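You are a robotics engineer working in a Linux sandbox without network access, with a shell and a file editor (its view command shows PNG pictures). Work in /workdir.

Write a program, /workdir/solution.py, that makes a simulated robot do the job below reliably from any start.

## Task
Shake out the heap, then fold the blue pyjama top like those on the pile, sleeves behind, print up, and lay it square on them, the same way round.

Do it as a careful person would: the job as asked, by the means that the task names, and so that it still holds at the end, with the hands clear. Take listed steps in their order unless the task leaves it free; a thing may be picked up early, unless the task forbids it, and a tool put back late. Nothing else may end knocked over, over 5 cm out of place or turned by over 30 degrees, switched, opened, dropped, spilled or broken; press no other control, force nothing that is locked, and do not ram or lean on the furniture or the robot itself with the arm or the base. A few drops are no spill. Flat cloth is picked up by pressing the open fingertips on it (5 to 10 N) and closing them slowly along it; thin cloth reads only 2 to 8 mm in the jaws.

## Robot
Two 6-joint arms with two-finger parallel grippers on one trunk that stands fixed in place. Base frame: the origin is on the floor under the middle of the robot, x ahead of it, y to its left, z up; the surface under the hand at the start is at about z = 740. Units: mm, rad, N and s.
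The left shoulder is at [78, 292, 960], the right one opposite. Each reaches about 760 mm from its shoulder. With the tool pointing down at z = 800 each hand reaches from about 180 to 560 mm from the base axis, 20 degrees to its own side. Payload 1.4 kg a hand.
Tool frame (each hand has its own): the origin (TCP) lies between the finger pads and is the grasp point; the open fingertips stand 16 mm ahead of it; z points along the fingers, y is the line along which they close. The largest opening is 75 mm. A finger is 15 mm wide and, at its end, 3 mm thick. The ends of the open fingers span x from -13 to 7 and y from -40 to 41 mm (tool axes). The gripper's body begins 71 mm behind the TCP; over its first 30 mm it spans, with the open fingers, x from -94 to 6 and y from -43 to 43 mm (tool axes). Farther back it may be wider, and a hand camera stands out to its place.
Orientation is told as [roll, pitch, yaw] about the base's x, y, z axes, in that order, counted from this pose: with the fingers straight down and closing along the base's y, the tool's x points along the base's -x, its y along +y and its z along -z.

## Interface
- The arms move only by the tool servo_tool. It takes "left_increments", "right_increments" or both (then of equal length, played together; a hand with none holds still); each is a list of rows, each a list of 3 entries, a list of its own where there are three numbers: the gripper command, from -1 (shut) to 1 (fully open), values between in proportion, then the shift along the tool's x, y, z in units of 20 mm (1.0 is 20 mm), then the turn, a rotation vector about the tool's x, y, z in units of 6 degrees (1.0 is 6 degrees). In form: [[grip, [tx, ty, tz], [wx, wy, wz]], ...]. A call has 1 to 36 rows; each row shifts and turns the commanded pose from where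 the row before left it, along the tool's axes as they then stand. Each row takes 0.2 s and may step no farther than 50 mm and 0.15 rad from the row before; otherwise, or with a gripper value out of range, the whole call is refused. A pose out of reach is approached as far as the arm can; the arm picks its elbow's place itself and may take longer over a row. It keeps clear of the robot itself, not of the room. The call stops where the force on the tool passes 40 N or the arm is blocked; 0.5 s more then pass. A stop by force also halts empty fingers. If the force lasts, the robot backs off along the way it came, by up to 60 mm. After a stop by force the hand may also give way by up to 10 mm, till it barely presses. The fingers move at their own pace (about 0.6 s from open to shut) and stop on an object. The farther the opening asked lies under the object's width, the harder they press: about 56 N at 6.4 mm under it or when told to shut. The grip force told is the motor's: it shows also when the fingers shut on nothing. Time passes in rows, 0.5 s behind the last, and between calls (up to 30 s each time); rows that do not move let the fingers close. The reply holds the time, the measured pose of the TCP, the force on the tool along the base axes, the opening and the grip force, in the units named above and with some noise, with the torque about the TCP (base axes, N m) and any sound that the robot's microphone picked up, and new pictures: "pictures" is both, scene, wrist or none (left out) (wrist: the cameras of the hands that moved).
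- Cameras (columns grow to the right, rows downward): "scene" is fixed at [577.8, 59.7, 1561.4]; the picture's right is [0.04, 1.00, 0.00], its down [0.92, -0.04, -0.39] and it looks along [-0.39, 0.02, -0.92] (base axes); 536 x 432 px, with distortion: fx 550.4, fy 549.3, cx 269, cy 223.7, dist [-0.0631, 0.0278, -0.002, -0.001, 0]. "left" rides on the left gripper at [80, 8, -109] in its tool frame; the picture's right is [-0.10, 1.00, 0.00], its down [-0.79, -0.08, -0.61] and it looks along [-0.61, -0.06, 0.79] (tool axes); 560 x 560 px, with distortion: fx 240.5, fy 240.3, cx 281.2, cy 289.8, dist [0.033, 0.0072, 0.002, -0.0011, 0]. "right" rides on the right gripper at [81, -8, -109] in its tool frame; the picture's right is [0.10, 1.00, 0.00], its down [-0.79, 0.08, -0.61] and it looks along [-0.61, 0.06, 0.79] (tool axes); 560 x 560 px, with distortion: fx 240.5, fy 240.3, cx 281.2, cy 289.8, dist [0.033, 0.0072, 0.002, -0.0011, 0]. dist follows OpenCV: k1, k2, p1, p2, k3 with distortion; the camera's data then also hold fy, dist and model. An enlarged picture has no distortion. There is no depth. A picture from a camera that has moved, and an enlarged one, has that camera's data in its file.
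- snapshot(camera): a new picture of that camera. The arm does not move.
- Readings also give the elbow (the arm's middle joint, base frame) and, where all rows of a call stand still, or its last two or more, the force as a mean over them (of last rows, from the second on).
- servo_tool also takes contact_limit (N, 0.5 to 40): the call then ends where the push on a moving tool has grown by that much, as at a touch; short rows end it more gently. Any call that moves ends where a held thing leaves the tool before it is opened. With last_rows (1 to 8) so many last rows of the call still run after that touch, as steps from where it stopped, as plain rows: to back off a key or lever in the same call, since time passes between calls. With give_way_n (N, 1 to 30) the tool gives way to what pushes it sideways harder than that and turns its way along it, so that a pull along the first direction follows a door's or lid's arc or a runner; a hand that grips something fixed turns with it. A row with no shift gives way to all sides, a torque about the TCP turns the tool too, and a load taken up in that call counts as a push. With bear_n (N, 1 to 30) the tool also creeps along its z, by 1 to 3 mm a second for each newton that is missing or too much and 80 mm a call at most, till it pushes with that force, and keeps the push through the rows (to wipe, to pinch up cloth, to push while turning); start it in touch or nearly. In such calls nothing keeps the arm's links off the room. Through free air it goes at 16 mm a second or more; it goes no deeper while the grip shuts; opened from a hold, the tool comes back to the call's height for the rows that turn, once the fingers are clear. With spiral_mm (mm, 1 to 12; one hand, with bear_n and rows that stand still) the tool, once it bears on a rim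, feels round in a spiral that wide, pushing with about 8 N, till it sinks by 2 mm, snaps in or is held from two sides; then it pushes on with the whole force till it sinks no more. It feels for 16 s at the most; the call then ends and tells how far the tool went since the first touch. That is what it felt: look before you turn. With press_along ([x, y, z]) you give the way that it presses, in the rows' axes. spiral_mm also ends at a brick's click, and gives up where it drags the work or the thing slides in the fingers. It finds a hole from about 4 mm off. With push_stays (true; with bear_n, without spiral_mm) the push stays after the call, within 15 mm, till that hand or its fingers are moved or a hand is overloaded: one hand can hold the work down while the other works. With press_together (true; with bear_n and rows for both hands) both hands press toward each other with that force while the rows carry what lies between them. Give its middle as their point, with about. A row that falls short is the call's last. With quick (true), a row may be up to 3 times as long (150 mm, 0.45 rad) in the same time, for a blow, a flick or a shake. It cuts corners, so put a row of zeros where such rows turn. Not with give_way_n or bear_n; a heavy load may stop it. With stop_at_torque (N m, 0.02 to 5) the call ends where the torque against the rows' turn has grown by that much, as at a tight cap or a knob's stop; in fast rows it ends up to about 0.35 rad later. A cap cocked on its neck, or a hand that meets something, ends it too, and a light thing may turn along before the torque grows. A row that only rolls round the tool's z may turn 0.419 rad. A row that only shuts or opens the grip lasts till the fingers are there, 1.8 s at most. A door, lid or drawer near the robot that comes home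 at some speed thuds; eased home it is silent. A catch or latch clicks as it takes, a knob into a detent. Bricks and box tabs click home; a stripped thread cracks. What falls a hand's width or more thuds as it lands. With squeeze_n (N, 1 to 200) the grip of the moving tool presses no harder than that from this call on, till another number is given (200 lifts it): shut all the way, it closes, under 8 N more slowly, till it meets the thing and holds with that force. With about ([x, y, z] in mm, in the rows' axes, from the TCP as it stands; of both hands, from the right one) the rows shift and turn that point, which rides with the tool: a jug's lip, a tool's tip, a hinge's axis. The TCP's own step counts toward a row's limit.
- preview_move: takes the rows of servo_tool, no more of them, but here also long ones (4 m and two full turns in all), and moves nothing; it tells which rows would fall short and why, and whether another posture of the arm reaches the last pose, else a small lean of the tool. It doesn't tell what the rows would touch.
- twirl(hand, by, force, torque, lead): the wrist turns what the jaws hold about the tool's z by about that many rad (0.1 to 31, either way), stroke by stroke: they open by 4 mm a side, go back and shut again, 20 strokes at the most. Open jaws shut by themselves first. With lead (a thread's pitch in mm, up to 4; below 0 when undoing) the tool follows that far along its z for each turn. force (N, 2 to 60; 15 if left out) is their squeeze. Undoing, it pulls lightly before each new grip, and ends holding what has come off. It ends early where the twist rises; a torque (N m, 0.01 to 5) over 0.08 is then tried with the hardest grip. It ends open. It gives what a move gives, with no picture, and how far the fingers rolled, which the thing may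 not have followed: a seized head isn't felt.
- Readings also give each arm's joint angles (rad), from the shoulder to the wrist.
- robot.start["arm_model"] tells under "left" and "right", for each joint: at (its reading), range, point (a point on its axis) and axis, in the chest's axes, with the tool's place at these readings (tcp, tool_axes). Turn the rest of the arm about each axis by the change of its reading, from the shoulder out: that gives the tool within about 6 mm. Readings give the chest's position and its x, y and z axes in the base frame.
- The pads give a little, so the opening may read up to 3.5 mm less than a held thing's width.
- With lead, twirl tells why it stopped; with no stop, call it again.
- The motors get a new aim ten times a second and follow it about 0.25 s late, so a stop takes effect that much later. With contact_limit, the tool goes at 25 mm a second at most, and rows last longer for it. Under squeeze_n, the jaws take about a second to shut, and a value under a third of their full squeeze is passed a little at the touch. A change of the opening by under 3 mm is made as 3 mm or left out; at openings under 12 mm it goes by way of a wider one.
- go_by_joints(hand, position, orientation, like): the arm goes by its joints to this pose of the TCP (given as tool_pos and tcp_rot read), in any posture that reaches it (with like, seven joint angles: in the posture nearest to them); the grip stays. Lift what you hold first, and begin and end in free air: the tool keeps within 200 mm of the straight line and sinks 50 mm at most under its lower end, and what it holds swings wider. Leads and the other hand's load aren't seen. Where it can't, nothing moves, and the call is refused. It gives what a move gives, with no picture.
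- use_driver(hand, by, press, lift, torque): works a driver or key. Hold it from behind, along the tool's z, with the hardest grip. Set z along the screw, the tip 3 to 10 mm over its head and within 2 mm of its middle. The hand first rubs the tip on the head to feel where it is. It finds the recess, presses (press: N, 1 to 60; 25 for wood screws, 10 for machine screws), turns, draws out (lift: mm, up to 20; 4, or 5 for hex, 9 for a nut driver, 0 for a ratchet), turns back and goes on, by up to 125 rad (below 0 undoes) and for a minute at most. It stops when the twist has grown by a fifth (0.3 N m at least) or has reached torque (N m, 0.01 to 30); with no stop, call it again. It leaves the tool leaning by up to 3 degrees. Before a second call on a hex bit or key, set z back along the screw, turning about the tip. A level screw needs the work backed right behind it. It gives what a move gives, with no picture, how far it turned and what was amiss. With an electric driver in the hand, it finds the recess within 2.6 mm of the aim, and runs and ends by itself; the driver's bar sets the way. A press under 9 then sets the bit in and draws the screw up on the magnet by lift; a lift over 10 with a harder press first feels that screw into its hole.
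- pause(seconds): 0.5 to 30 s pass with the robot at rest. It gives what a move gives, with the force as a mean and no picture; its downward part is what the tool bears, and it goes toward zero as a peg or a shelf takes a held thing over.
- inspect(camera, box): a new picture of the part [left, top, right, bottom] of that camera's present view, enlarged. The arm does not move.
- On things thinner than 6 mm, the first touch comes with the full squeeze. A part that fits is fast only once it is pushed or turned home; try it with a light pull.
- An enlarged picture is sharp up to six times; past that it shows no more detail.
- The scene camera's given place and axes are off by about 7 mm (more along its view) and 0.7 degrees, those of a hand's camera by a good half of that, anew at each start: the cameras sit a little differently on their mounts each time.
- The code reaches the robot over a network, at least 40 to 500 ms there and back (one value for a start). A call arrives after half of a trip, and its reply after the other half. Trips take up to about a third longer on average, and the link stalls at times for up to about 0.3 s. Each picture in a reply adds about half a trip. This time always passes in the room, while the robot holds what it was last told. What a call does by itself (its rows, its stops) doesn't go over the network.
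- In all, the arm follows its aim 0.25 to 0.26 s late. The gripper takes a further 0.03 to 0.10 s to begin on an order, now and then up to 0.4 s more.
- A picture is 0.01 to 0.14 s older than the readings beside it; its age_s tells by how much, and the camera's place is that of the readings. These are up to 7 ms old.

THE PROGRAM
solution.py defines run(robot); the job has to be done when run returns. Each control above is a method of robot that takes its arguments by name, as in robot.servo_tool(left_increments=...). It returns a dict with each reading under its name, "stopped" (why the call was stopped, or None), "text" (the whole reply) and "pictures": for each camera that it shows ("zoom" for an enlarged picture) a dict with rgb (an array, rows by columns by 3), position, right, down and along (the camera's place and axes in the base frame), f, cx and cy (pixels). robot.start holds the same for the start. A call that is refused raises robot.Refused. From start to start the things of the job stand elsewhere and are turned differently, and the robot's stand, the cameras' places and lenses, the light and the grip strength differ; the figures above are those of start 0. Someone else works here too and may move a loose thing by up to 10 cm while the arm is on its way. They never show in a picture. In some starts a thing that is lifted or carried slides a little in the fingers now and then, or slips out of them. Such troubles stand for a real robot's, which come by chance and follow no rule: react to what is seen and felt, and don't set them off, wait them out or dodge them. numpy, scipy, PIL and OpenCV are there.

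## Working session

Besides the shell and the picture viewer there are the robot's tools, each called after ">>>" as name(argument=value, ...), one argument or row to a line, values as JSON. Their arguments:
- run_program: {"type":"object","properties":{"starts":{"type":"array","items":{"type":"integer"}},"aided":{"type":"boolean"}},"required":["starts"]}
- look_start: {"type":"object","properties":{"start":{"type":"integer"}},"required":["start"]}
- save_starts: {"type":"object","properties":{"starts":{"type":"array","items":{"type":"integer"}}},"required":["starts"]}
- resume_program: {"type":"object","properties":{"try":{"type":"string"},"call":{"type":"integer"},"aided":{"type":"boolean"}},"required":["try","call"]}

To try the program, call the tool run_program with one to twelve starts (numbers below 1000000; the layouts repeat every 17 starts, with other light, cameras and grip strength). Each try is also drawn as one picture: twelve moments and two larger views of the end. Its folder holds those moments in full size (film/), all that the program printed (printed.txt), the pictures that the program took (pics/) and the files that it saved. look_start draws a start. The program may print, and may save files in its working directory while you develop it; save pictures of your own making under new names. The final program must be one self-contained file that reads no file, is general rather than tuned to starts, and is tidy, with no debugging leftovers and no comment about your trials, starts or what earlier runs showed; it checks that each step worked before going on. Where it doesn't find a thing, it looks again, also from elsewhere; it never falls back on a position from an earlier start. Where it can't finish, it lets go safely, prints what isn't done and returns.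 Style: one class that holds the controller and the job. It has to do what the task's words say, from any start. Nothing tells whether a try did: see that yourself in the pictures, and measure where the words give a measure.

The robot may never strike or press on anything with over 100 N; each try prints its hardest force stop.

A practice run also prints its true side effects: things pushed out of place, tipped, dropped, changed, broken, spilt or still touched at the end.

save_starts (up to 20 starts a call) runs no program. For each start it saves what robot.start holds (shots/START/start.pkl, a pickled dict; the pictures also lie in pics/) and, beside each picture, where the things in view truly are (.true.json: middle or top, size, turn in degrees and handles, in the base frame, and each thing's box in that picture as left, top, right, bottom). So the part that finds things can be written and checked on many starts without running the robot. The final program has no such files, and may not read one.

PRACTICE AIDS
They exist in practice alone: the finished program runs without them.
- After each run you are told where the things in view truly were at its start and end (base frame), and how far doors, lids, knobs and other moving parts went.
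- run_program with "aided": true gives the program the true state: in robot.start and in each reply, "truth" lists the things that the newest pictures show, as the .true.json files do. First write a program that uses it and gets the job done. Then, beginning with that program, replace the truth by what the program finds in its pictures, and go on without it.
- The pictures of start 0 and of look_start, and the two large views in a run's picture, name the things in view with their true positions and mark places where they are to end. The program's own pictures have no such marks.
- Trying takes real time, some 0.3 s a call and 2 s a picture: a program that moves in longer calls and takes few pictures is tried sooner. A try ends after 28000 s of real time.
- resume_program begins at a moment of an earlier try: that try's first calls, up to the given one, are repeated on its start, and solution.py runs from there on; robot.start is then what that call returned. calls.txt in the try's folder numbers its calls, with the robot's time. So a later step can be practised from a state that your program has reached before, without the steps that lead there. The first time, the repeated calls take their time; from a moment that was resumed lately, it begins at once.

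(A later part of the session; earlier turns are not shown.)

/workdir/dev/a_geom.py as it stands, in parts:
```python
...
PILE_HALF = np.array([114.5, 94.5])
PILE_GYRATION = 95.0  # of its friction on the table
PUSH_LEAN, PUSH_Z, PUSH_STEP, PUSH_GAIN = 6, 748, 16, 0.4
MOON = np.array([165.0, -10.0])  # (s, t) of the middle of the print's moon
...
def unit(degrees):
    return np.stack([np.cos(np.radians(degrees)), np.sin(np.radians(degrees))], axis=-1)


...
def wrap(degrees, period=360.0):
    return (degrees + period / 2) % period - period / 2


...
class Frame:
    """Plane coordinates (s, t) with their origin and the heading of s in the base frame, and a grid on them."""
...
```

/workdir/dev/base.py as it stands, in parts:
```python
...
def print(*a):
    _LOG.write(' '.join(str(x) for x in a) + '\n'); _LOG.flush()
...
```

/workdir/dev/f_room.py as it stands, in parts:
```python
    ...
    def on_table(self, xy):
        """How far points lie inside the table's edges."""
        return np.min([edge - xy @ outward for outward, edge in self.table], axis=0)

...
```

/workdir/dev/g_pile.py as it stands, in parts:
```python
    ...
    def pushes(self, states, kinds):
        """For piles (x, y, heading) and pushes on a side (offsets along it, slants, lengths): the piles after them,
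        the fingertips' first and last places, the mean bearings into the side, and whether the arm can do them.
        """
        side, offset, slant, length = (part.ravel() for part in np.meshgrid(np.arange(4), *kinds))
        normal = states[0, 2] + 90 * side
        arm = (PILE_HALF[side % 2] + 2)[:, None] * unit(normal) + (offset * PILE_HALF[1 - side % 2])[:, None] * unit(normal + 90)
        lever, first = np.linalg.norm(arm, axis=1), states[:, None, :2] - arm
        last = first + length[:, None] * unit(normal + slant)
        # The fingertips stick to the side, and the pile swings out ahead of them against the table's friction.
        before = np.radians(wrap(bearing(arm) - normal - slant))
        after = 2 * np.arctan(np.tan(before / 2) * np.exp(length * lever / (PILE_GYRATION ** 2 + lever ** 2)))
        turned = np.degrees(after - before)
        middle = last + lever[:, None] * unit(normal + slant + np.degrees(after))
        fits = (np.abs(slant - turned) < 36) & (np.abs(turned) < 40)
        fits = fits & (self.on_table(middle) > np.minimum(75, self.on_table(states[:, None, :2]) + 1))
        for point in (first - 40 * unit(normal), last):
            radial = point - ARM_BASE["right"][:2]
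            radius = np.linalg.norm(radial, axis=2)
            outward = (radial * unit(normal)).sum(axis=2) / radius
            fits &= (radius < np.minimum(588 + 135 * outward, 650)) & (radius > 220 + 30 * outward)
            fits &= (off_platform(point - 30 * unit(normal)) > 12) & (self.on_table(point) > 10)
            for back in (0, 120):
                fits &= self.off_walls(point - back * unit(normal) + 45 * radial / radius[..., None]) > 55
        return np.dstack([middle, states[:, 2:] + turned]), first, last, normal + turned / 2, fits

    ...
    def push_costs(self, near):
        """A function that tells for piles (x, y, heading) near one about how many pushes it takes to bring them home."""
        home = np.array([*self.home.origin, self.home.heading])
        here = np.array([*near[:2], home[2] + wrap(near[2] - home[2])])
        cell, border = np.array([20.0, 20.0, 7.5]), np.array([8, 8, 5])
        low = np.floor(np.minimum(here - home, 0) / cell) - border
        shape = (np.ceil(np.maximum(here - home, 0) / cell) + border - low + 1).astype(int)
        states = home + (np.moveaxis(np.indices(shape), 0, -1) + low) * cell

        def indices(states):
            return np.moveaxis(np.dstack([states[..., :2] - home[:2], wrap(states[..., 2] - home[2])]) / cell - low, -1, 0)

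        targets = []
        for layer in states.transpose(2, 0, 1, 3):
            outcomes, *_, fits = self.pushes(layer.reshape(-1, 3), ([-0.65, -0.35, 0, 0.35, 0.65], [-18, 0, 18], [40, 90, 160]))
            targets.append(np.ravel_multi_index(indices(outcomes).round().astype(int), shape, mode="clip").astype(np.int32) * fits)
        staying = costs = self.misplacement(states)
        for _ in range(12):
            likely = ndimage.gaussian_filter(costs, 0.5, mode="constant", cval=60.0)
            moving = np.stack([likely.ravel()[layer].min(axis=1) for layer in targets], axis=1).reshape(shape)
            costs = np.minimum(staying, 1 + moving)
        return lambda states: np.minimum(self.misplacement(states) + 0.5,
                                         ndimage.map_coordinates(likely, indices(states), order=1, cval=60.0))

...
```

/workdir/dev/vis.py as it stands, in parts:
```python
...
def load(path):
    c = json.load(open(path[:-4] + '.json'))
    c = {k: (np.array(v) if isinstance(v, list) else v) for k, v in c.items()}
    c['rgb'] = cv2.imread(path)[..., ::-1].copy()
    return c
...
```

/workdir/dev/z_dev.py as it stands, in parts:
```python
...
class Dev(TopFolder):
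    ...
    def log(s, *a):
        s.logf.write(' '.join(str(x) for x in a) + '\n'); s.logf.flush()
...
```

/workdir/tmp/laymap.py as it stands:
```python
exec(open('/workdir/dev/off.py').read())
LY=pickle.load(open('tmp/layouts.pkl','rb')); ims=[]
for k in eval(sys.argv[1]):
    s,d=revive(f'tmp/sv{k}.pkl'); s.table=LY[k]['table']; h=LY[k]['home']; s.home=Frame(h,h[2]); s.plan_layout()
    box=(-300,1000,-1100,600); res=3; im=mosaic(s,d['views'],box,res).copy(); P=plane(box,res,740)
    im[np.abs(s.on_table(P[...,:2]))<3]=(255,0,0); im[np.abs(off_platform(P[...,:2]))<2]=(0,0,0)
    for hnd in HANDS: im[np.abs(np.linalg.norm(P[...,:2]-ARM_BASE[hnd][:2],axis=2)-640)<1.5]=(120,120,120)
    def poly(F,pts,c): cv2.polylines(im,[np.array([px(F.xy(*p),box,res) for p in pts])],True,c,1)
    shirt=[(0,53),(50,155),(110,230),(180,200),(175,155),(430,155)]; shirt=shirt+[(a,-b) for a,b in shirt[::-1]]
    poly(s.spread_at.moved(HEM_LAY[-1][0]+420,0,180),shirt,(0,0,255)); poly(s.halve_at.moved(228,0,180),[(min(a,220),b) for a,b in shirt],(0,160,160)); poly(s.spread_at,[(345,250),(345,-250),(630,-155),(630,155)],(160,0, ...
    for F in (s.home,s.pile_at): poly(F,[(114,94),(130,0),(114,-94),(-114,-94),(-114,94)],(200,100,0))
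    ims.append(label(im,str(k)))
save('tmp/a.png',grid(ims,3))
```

View /workdir/tmp/a.png

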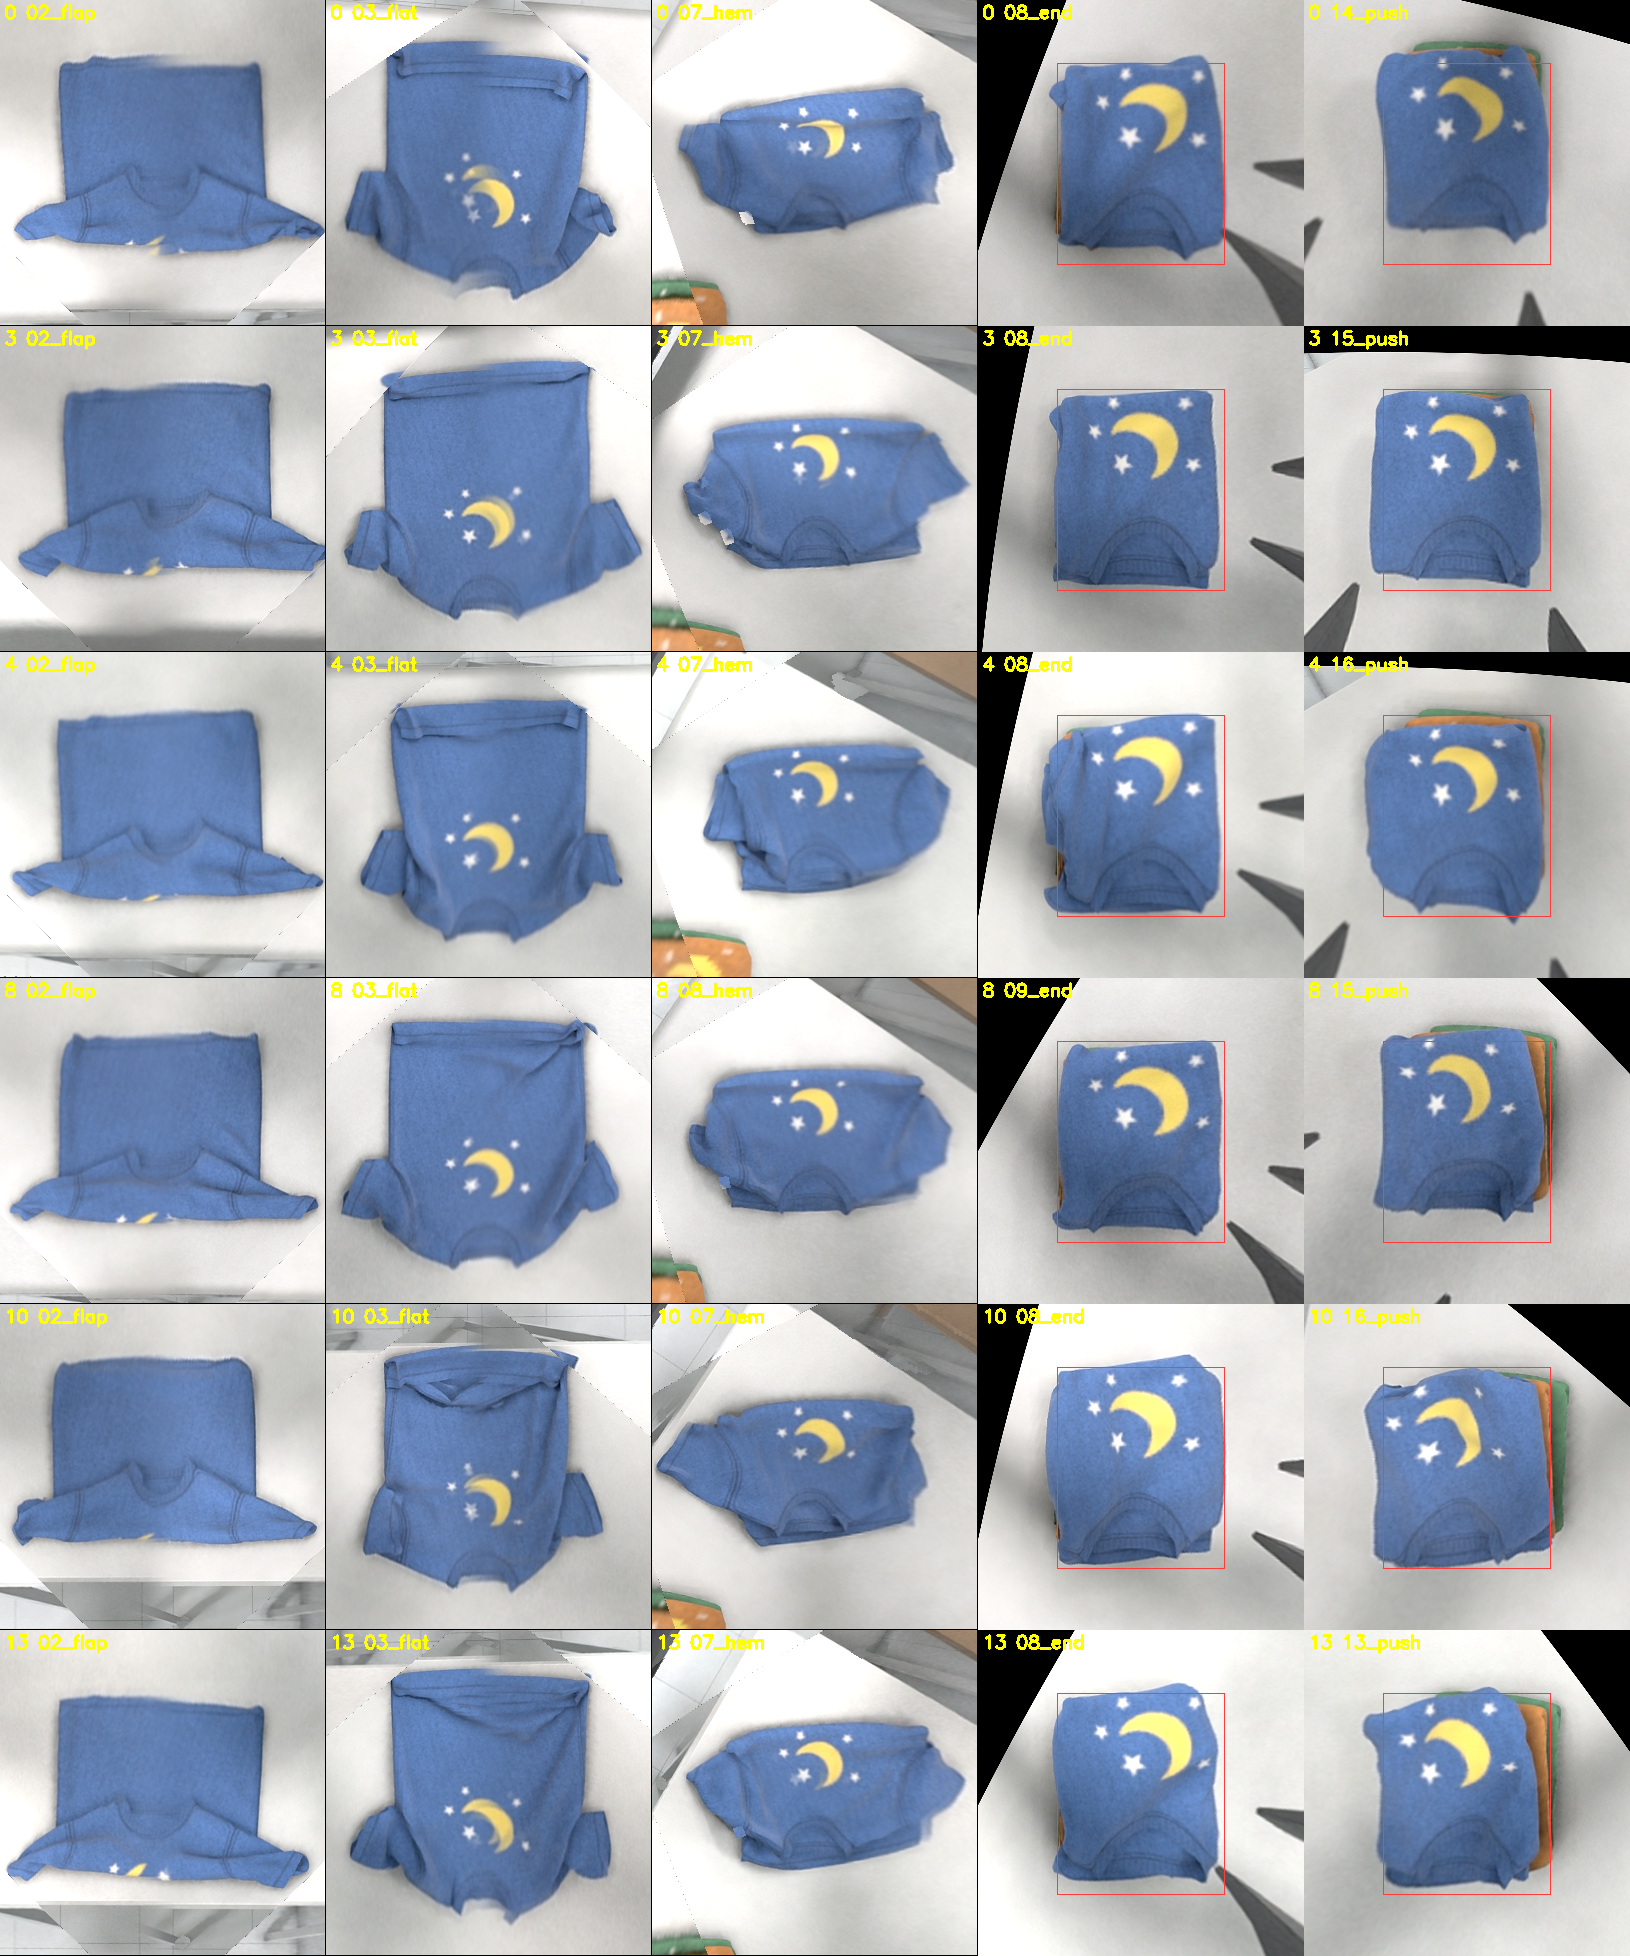

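```bash
cd /workdir && export OMP_NUM_THREADS=1 && python3 - <<'E'
import pickle,glob
for k in (3,8):
    f=sorted(glob.glob(f'runs/028_start{k}/*_push.pkl'))[-1]
    d=pickle.load(open(f,'rb'))
    for n,t in d['truth'].items(): print(n,t)
    print()
E
cat runs/028_start3/printed.txt | head -30; cat tmp/pfit.py tmp/pushsim.py tmp/cov.py tmp/op.py
```

```text
blue {'name': 'blue pyjama top', 'centre': [371.0, -522.0, 794.0], 'corners': [[429.0, -654.0, 783.0], [521.0, -498.0, 786.0], [320.0, -404.0, 809.0], [251.0, -559.0, 791.0]], 'top_z': 824.0, 'own_corners': [[476.0, -560.0, 784.0], [427.0, -607.0, 783.0], [389.0, -510.0, 794.0], [368.0, -568.0, 786.0]], 'lies_open': 0.29, 'neck': [467.0, -562.0, 791.0]}
orange {'name': 'folded orange pyjama top', 'centre': [389.0, -517.0, 771.0], 'size': [189.0, 229.0, 21.0], 'yaw': -118.0, 'tilt': 0, 'foot_top_z': [761.0, 782.0]}
green {'name': 'folded green pyjama top', 'centre': [389.0, -514.0, 750.0], 'size': [189.0, 229.0, 21.0], 'yaw': -119.0, 'tilt': 0, 'foot_top_z': [738.0, 762.0]}

blue {'name': 'blue pyjama top', 'centre': [483.0, -573.0, 797.0], 'corners': [[426.0, -680.0, 799.0], [613.0, -625.0, 786.0], [566.0, -460.0, 788.0], [365.0, -542.0, 821.0]], 'top_z': 831.0, 'own_corners': [[578.0, -556.0, 785.0], [607.0, -597.0, 783.0], [491.0, -536.0, 797.0], [496.0, -597.0, 783.0]], 'lies_open': 0.26, 'neck': [580.0, -534.0, 796.0]}
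orange {'name': 'folded orange pyjama top', 'centre': [497.0, -562.0, 771.0], 'size': [189.0, 229.0, 21.0], 'yaw': -72.0, 'tilt': 0, 'foot_top_z': [761.0, 782.0]}
green {'name': 'folded green pyjama top', 'centre': [497.0, -554.0, 750.0], 'size': [189.0, 229.0, 21.0], 'yaw': -76.0, 'tilt': 0, 'foot_top_z': [738.0, 762.0]}

exec(open('/workdir/dev/off.py').read())
D=[]
for dname in sorted(glob.glob('runs/028_start*')):
    T=pickle.load(open(dname+'/track.pkl','rb')); n=len(glob.glob(dname+'/*_pile.pkl')); err=(T[0][3][:2]-T[0][1][:2]+T[n-2][3][:2]-T[n-2][1][:2])/2
    for (_,o0,g0,q0),(p,o1,g1,q1) in zip(T,T[1:]):
        if p is None or np.linalg.norm(g1-g0)<10: continue
        a,b,c,e,R=p; m=lambda o,g:np.r_[(o[:2]+g[:2])/2,o[2]+wrap(g[2]-o[2])/2]
        D.append((m(o0,g0),m(o1,g1),a[:2],b[:2],c[:2],e[:2],err))
def sim(d,rho,beta,k,rad,use_e=True):
    x0,x1,a,b,c,e,err=d; x=x0.copy(); side=round(wrap(bearing(b-a)-x[2])/90)%4
    end=e if use_e else c
    for p in np.r_[np.linspace(a,b,8),np.linspace(b,end,30)]-k*err:
        n=unit(x[2]+90*side); t=unit(x[2]+90*side+90); r=p-x[:2]; pen=r@n+PILE_HALF[side%2]+rad
        if pen>0 and 'last' in locals():
            v=p-last; v=v*min(1,pen/max(v@n,1e-6)); rn,rt=r@n,r@t; J=np.array([-rt,rn]); A=np.eye(2)+np.outer(J,J)/rho**2+np.diag([0,beta])
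            F=np.linalg.solve(A,[pen,v@t]); x[:2]+=F[0]*n+F[1]*t; x[2]+=np.degrees(J@F/rho**2)
        last=p
    r=x-x1; n=unit(x0[2]+90*side); return np.array([r[:2]@n,r[:2]@(-n[1],n[0]),wrap(r[2])])
for beta0 in (0,None):
  for use_e in (True,False):
    f=least_squares(lambda p:np.concatenate([sim(d,p[0],p[1] if beta0 is None else 0,p[2],p[3],use_e)*(1,1,2) for d in D]),[95,.3,1,2],loss='soft_l1',f_scale=8,x_scale=[10,.1,.3,2])
    R=np.array([sim(d,f.x[0],f.x[1] if beta0 is None else 0,*f.x[2:],use_e) for d in D]); print(beta0,use_e,f.x.round(2).tolist(),R.mean(0),R.std(0),len(D))
exec(open('/workdir/dev/off.py').read())
LY=pickle.load(open('tmp/layouts.pkl','rb')); rng=np.random.default_rng(int(sys.argv[2]))
for k in eval(sys.argv[1]):
    s,d=revive(f'tmp/sv{k}.pkl'); s.table=LY[k]['table']; h=LY[k]['home']; s.home=Frame(h,h[2]); t0=time.time(); s.plan_layout(); s.pile=s.pile_at; costs=s.pushes_home; t1=time.time()-t0; print(k,'pile',s.pile_at.origin,round(s.pile_at.heading),'half',s.halve_at.xy(114,0),round(s.halve_at.heading))
    pw=s.push_way; last=[]
    def rec(*a): last.append(a); return pw(*a)
    s.push_way=rec
    for rep in range(3):
      P=s.pile_at.moved(*rng.normal(0,(12,12,6))); log=[]
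      for n in range(20):
        M=Frame(P.origin+rng.normal(0,4,2),P.heading+rng.normal(0,2)); last.clear(); p=s.next_push(M,[])
        if not p: log.append(f'end({len(last)})'); break
        a,b=last[-1][:2]; v=(b-a)/np.linalg.norm(b-a); c=P.origin-a; rho=rng.uniform(75,125); ln=np.linalg.norm(b-a)+rng.normal(0,5); l=np.linalg.norm(c)
        f0=np.radians(wrap(bearing(c)-bearing(v))); f1=2*np.arctan(np.tan(f0/2)*np.exp(ln*l/(rho**2+l*l)))
        P=Frame(a+v*ln+l*unit(bearing(v)+np.degrees(f1)),P.heading+np.degrees(f1-f0))
        log.append(f"{len(last)-1 or ''}:{np.linalg.norm(b-a):.0f}>{np.linalg.norm(P.origin-s.home.origin):.0f}/{wrap(P.heading-s.home.heading):.0f}")
      print(k,'%.1f'%costs(np.array([[[*s.pile.origin,s.pile.heading]]]))[0,0],len(log)-1,' '.join(log),'cpu',round(t1))
exec(open('/workdir/dev/off.py').read())
for dname in sorted(glob.glob(f'runs/{sys.argv[1]}_start*'),key=lambda k:int(k.split('start')[1].split('_')[0])):
    T=pickle.load(open(dname+'/track.pkl','rb')); f=lambda t:np.r_[t[3][:2]-(t[1][:2]+t[2][:2])/2,wrap(t[3][2]-t[1][2])].round().astype(int).tolist()
    n=len(glob.glob(dname+'/*_pile.pkl'))
    print(dname.split('start')[1].rjust(3),'home',f(T[0]),'fetch',f(T[n-2]),'left',f(T[n-1]),'| cov',*[f(t) for t in T[n:]],' TRUE off',np.r_[T[-1][1][:2]-T[0][1][:2],wrap(T[-1][1][2]-T[0][1][2])],np.r_[T[-1][2][:2]-T[0][2][:2],wrap(T[-1][2][2]-T[0][2][2])])
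exec(open('/workdir/dev/off.py').read())
for dname in sorted(glob.glob(f'runs/{sys.argv[1]}_start*'),key=lambda k:int(k.split('start')[1].split('_')[0])):
    out=[]
    for n in ('flap','flat','hem','end','push'):
        for f in sorted(glob.glob(dname+f'/*_{n}.pkl'))[-1 if n=='push' else 0:]:
            b=pickle.load(open(f,'rb'))['truth'].get('blue')
            if b: out.append(f"{n} {b['lies_open']:.2f} top {b['top_z']:.0f} mid {b['centre'][2]:.0f}")
    print(dname.split('start')[1].rjust(3),' | '.join(out))
```

View /workdir/runs/028_start3/film.png

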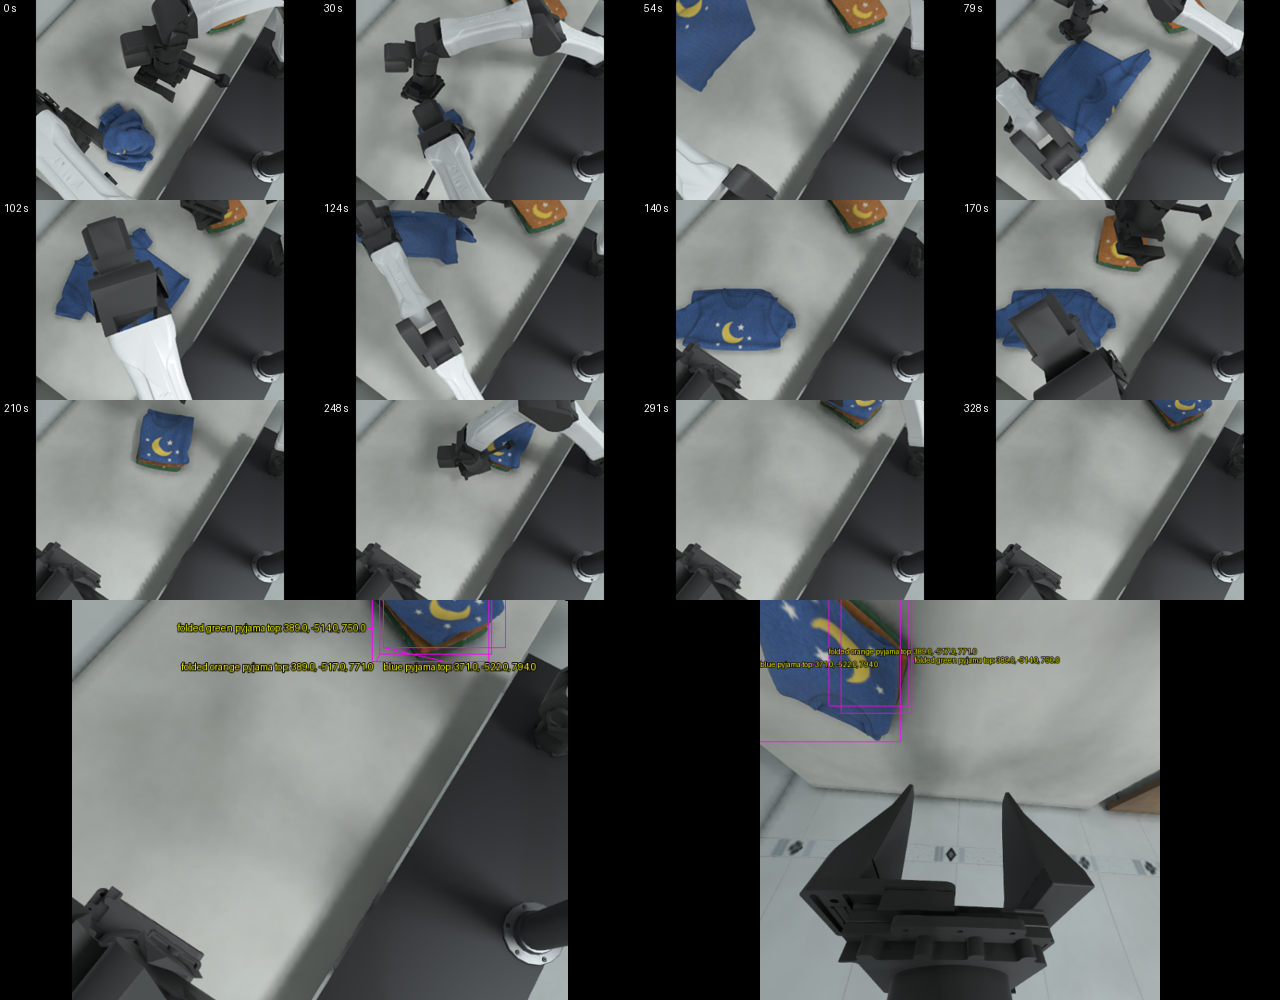

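```bash
cd /workdir && export OMP_NUM_THREADS=1 && python3 - <<'E'
import re
p='dev/g_pile.py'; s=open(p).read()
a=s.index("        arm = (PILE_HALF[side % 2] + 2)"); b=s.index("        fits = fits & (self.on_table(middle)")
s=s[:a]+'''        depth, half = PILE_HALF[side % 2] + 2, PILE_HALF[1 - side % 2]
        along, turned = offset * half, np.zeros(len(side))
        first = states[:, None, :2] - depth[:, None] * unit(normal) + along[:, None] * unit(normal + 90)
        last = first + length[:, None] * unit(normal + slant)
        # The pile swings out ahead of the fingertips against the table's friction, and they slip a little along its side.
        for _ in range(12):
            inward, sideways = unit(slant - turned).T * length / 12
            swing = -(along * inward + depth * sideways * PUSH_GRIP) / (PILE_GYRATION ** 2 + along ** 2 + depth ** 2 * PUSH_GRIP)
            along, turned = along + (1 - PUSH_GRIP) * (sideways + swing * depth), turned + np.degrees(swing)
        middle = last + depth[:, None] * unit(normal + turned) - along[:, None] * unit(normal + turned + 90)
        fits = (np.abs(slant - turned) < 36) & (np.abs(turned) < 42) & (np.abs(along) < 0.8 * half)
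'''+s[b:]
s=s.replace('gaussian_filter(costs, 0.5, mode','gaussian_filter(costs, (0.55, 0.55, 0.75), mode')
open(p,'w').write(s)
p='dev/a_geom.py'; s=open(p).read()
s=s.replace('PILE_GYRATION = 95.0','PILE_GYRATION = 77.0').replace('PUSH_LEAN, PUSH_Z, PUSH_STEP, PUSH_GAIN = 6, 748, 16, 0.4','PUSH_LEAN, PUSH_Z, PUSH_STEP, PUSH_GAIN, PUSH_GRIP = 6, 750.5, 16, 0.4, 0.77')
open(p,'w').write(s)
s=open('tmp/pushsim.py').read()
a=s.index("        a,b=last[-1][:2]"); b=s.index("        log.append(f\"{len(last)-1")
s=s[:a]+'''        a,b,nrm=last[-1]; x=np.r_[P.origin,P.heading]; side=round(wrap(nrm-x[2])/90)%4; rho=rng.uniform(62,95); beta=rng.uniform(.1,.5); e=rng.normal(0,4,2); prev=None
        for q in np.r_[np.linspace(a-40*unit(nrm),a,8),np.linspace(a,b,30)]+e:
            n_=unit(x[2]+90*side); t=unit(x[2]+90*side+90); r=q-x[:2]; pen=r@n_+PILE_HALF[side%2]+2
            if pen>0 and prev is not None:
                v=q-prev; v=v*min(1,pen/max(v@n_,1e-6)); J=np.array([-r@t,r@n_]); F=np.linalg.solve(np.eye(2)+np.outer(J,J)/rho**2+np.diag([0,beta]),[pen,v@t]); x[:2]+=F[0]*n_+F[1]*t; x[2]+=np.degrees(J@F/rho**2)
            prev=q
        P=Frame(x,x[2])
'''+s[b:]
open('tmp/pushsim.py','w').write(s)
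E
(python3 tmp/pushsim.py '[0,1,2,3,5,7]' 0 > tmp/p1.txt 2>&1 & python3 tmp/pushsim.py '[8,9,10,14,16]' 0 > tmp/p2.txt 2>&1; wait); cat tmp/p1.txt tmp/p2.txt; python3 tmp/laymap.py '[1,9,16]'
```

```text
0 pile [ 450. -270.] -66 half [530. 126.] -55
0 7.0 4 :125>193/-26 :60>216/-9 :160>80/25 :90>4/6 end(0) cpu 3
0 7.0 5 :125>181/-39 :90>240/-13 1:160>103/9 :90>18/6 :30>12/2 end(0) cpu 3
0 7.0 3 :160>141/-36 :160>29/-10 :40>6/-2 end(0) cpu 3
1 pile [ 420. -390.] -84 half [ 440. -114.] -107
1 9.9 6 1:60>618/-60 :160>499/-22 :160>366/-47 :160>210/-43 :160>71/-12 :90>15/2 end(0) cpu 6
1 9.9 6 1:160>562/-55 :90>498/-34 :160>348/-38 :160>209/-48 :160>73/-18 :90>7/-4 end(0) cpu 6
1 9.9 6 :125>694/-47 :160>569/-74 :160>432/-42 :160>286/-33 1:160>150/-21 :160>17/7 end(0) cpu 6
2 pile [ 435. -255.] -80 half [500.  51.] -61
2 9.0 6 :60>531/-10 :90>548/-1 :160>418/-19 :160>331/-2 :160>176/2 :160>19/-2 end(0) cpu 3
2 9.0 5 :125>574/-7 1:160>435/-16 :160>330/-11 :160>171/0 :160>13/3 end(0) cpu 3
2 9.0 5 :90>561/-15 2:160>439/-5 :160>298/15 :160>156/11 :160>8/5 end(0) cpu 3
3 pile [ 450. -240.] -68 half [530. 126.] -55
3 7.1 7 2:125>354/-42 :160>203/-29 :90>132/-23 :160>32/18 :40>26/8 :30>38/4 :40>8/6 end(0) cpu 2
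3 7.1 4 2:90>356/-28 :160>255/-6 1:160>112/6 :125>14/-3 end(0) cpu 2
3 7.1 3 :160>138/-37 :60>124/-20 :125>4/1 end(0) cpu 2
5 pile [ 450. -240.] -68 half [530. 126.] -55
5 8.3 7 3:160>597/-70 3:160>445/-55 1:160>340/-31 :160>208/-5 :160>56/8 :60>12/3 :20>7/0 end(0) cpu 2
5 8.3 5 2:160>566/-71 :160>418/-54 :160>315/-35 :160>162/-25 :160>19/-3 end(0) cpu 2
5 8.3 4 2:160>312/-74 2:160>194/-47 :125>112/-13 :125>13/-10 end(0) cpu 2
7 pile [ 450. -195.] -64 half [530. 141.] -54
7 16.2 8 1:90>567/-36 1:60>532/-42 3:90>539/-23 :160>443/10 :160>297/-3 :125>206/7 :125>80/18 :90>4/7 end(0) cpu 5
7 16.2 9 :40>565/-50 :125>575/-25 4:40>576/-17 1:40>569/-6 :160>453/20 :125>359/26 :160>269/21 :160>117/24 :125>14/4 end(0) cpu 5
7 16.2 8 1:125>566/-51 :125>495/-43 3:90>502/-23 :160>372/2 :160>291/28 :40>274/24 :160>121/13 :125>8/5 end(0) cpu 5
8 pile [ 450. -270.] -66 half [530. 126.] -55
8 7.9 6 2:90>248/-67 :125>313/-29 3:160>157/-32 :160>9/-18 :30>10/-11 :30>12/-4 end(0) cpu 3
8 7.9 7 :90>254/-68 :125>328/-33 :90>256/-18 :125>157/-39 :90>87/-27 :125>19/-5 :20>10/-4 end(0) cpu 3
8 7.9 4 1:160>191/-73 :60>225/-56 :125>123/-24 :125>13/-10 end(0) cpu 3
9 pile [525. -60.] -46 half [500. 261.] -48
9 22.1 8 :90>225/-62 :90>273/-39 :40>261/-47 :40>242/-56 :40>221/-67 :40>248/-60 :40>223/-72 :40>234/-84 end(0) cpu 3
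9 22.1 8 :90>235/-77 :60>256/-59 :40>272/-45 :40>257/-54 :40>231/-66 :40>242/-58 :40>217/-70 :40>226/-85 end(0) cpu 3
9 22.1 7 :90>209/-75 :60>246/-58 :40>259/-49 :40>242/-59 :40>252/-68 :40>238/-55 :40>219/-66 end(0) cpu 3
10 pile [ 450. -255.] -65 half [530. 126.] -55
10 8.1 4 :160>263/-63 :90>312/-33 :160>170/-4 :160>5/-1 end(0) cpu 2
10 8.1 4 1:160>241/-74 :125>299/-35 :160>141/-25 :160>6/3 end(0) cpu 2
10 8.1 5 :160>271/-67 :90>317/-39 :160>181/-11 :160>28/-4 :40>13/3 end(0) cpu 2
14 pile [ 450. -240.] -68 half [530. 126.] -55
14 8.0 5 2:160>303/-56 :160>160/-34 :90>215/-5 :160>60/-4 :60>5/2 end(0) cpu 3
14 8.0 4 :160>296/-26 :60>277/-11 :125>159/5 :160>1/0 end(0) cpu 3
14 8.0 4 :160>301/-66 :160>156/-45 :125>92/-17 :90>17/-4 end(0) cpu 3
16 pile [ 450. -300.] -69 half [485.   6.] -70
16 11.2 7 :40>553/-36 2:160>595/-40 :160>489/-28 :160>365/5 :160>219/-0 :160>81/-3 :90>11/2 end(0) cpu 4
16 11.2 7 1:125>557/-9 :90>517/-15 :160>374/-0 :160>219/1 :160>102/9 :60>53/13 :60>2/0 end(0) cpu 4
16 11.2 6 :160>578/-28 :160>488/-34 :160>350/-11 :160>204/-7 :160>89/10 :90>3/8 end(0) cpu 4
```

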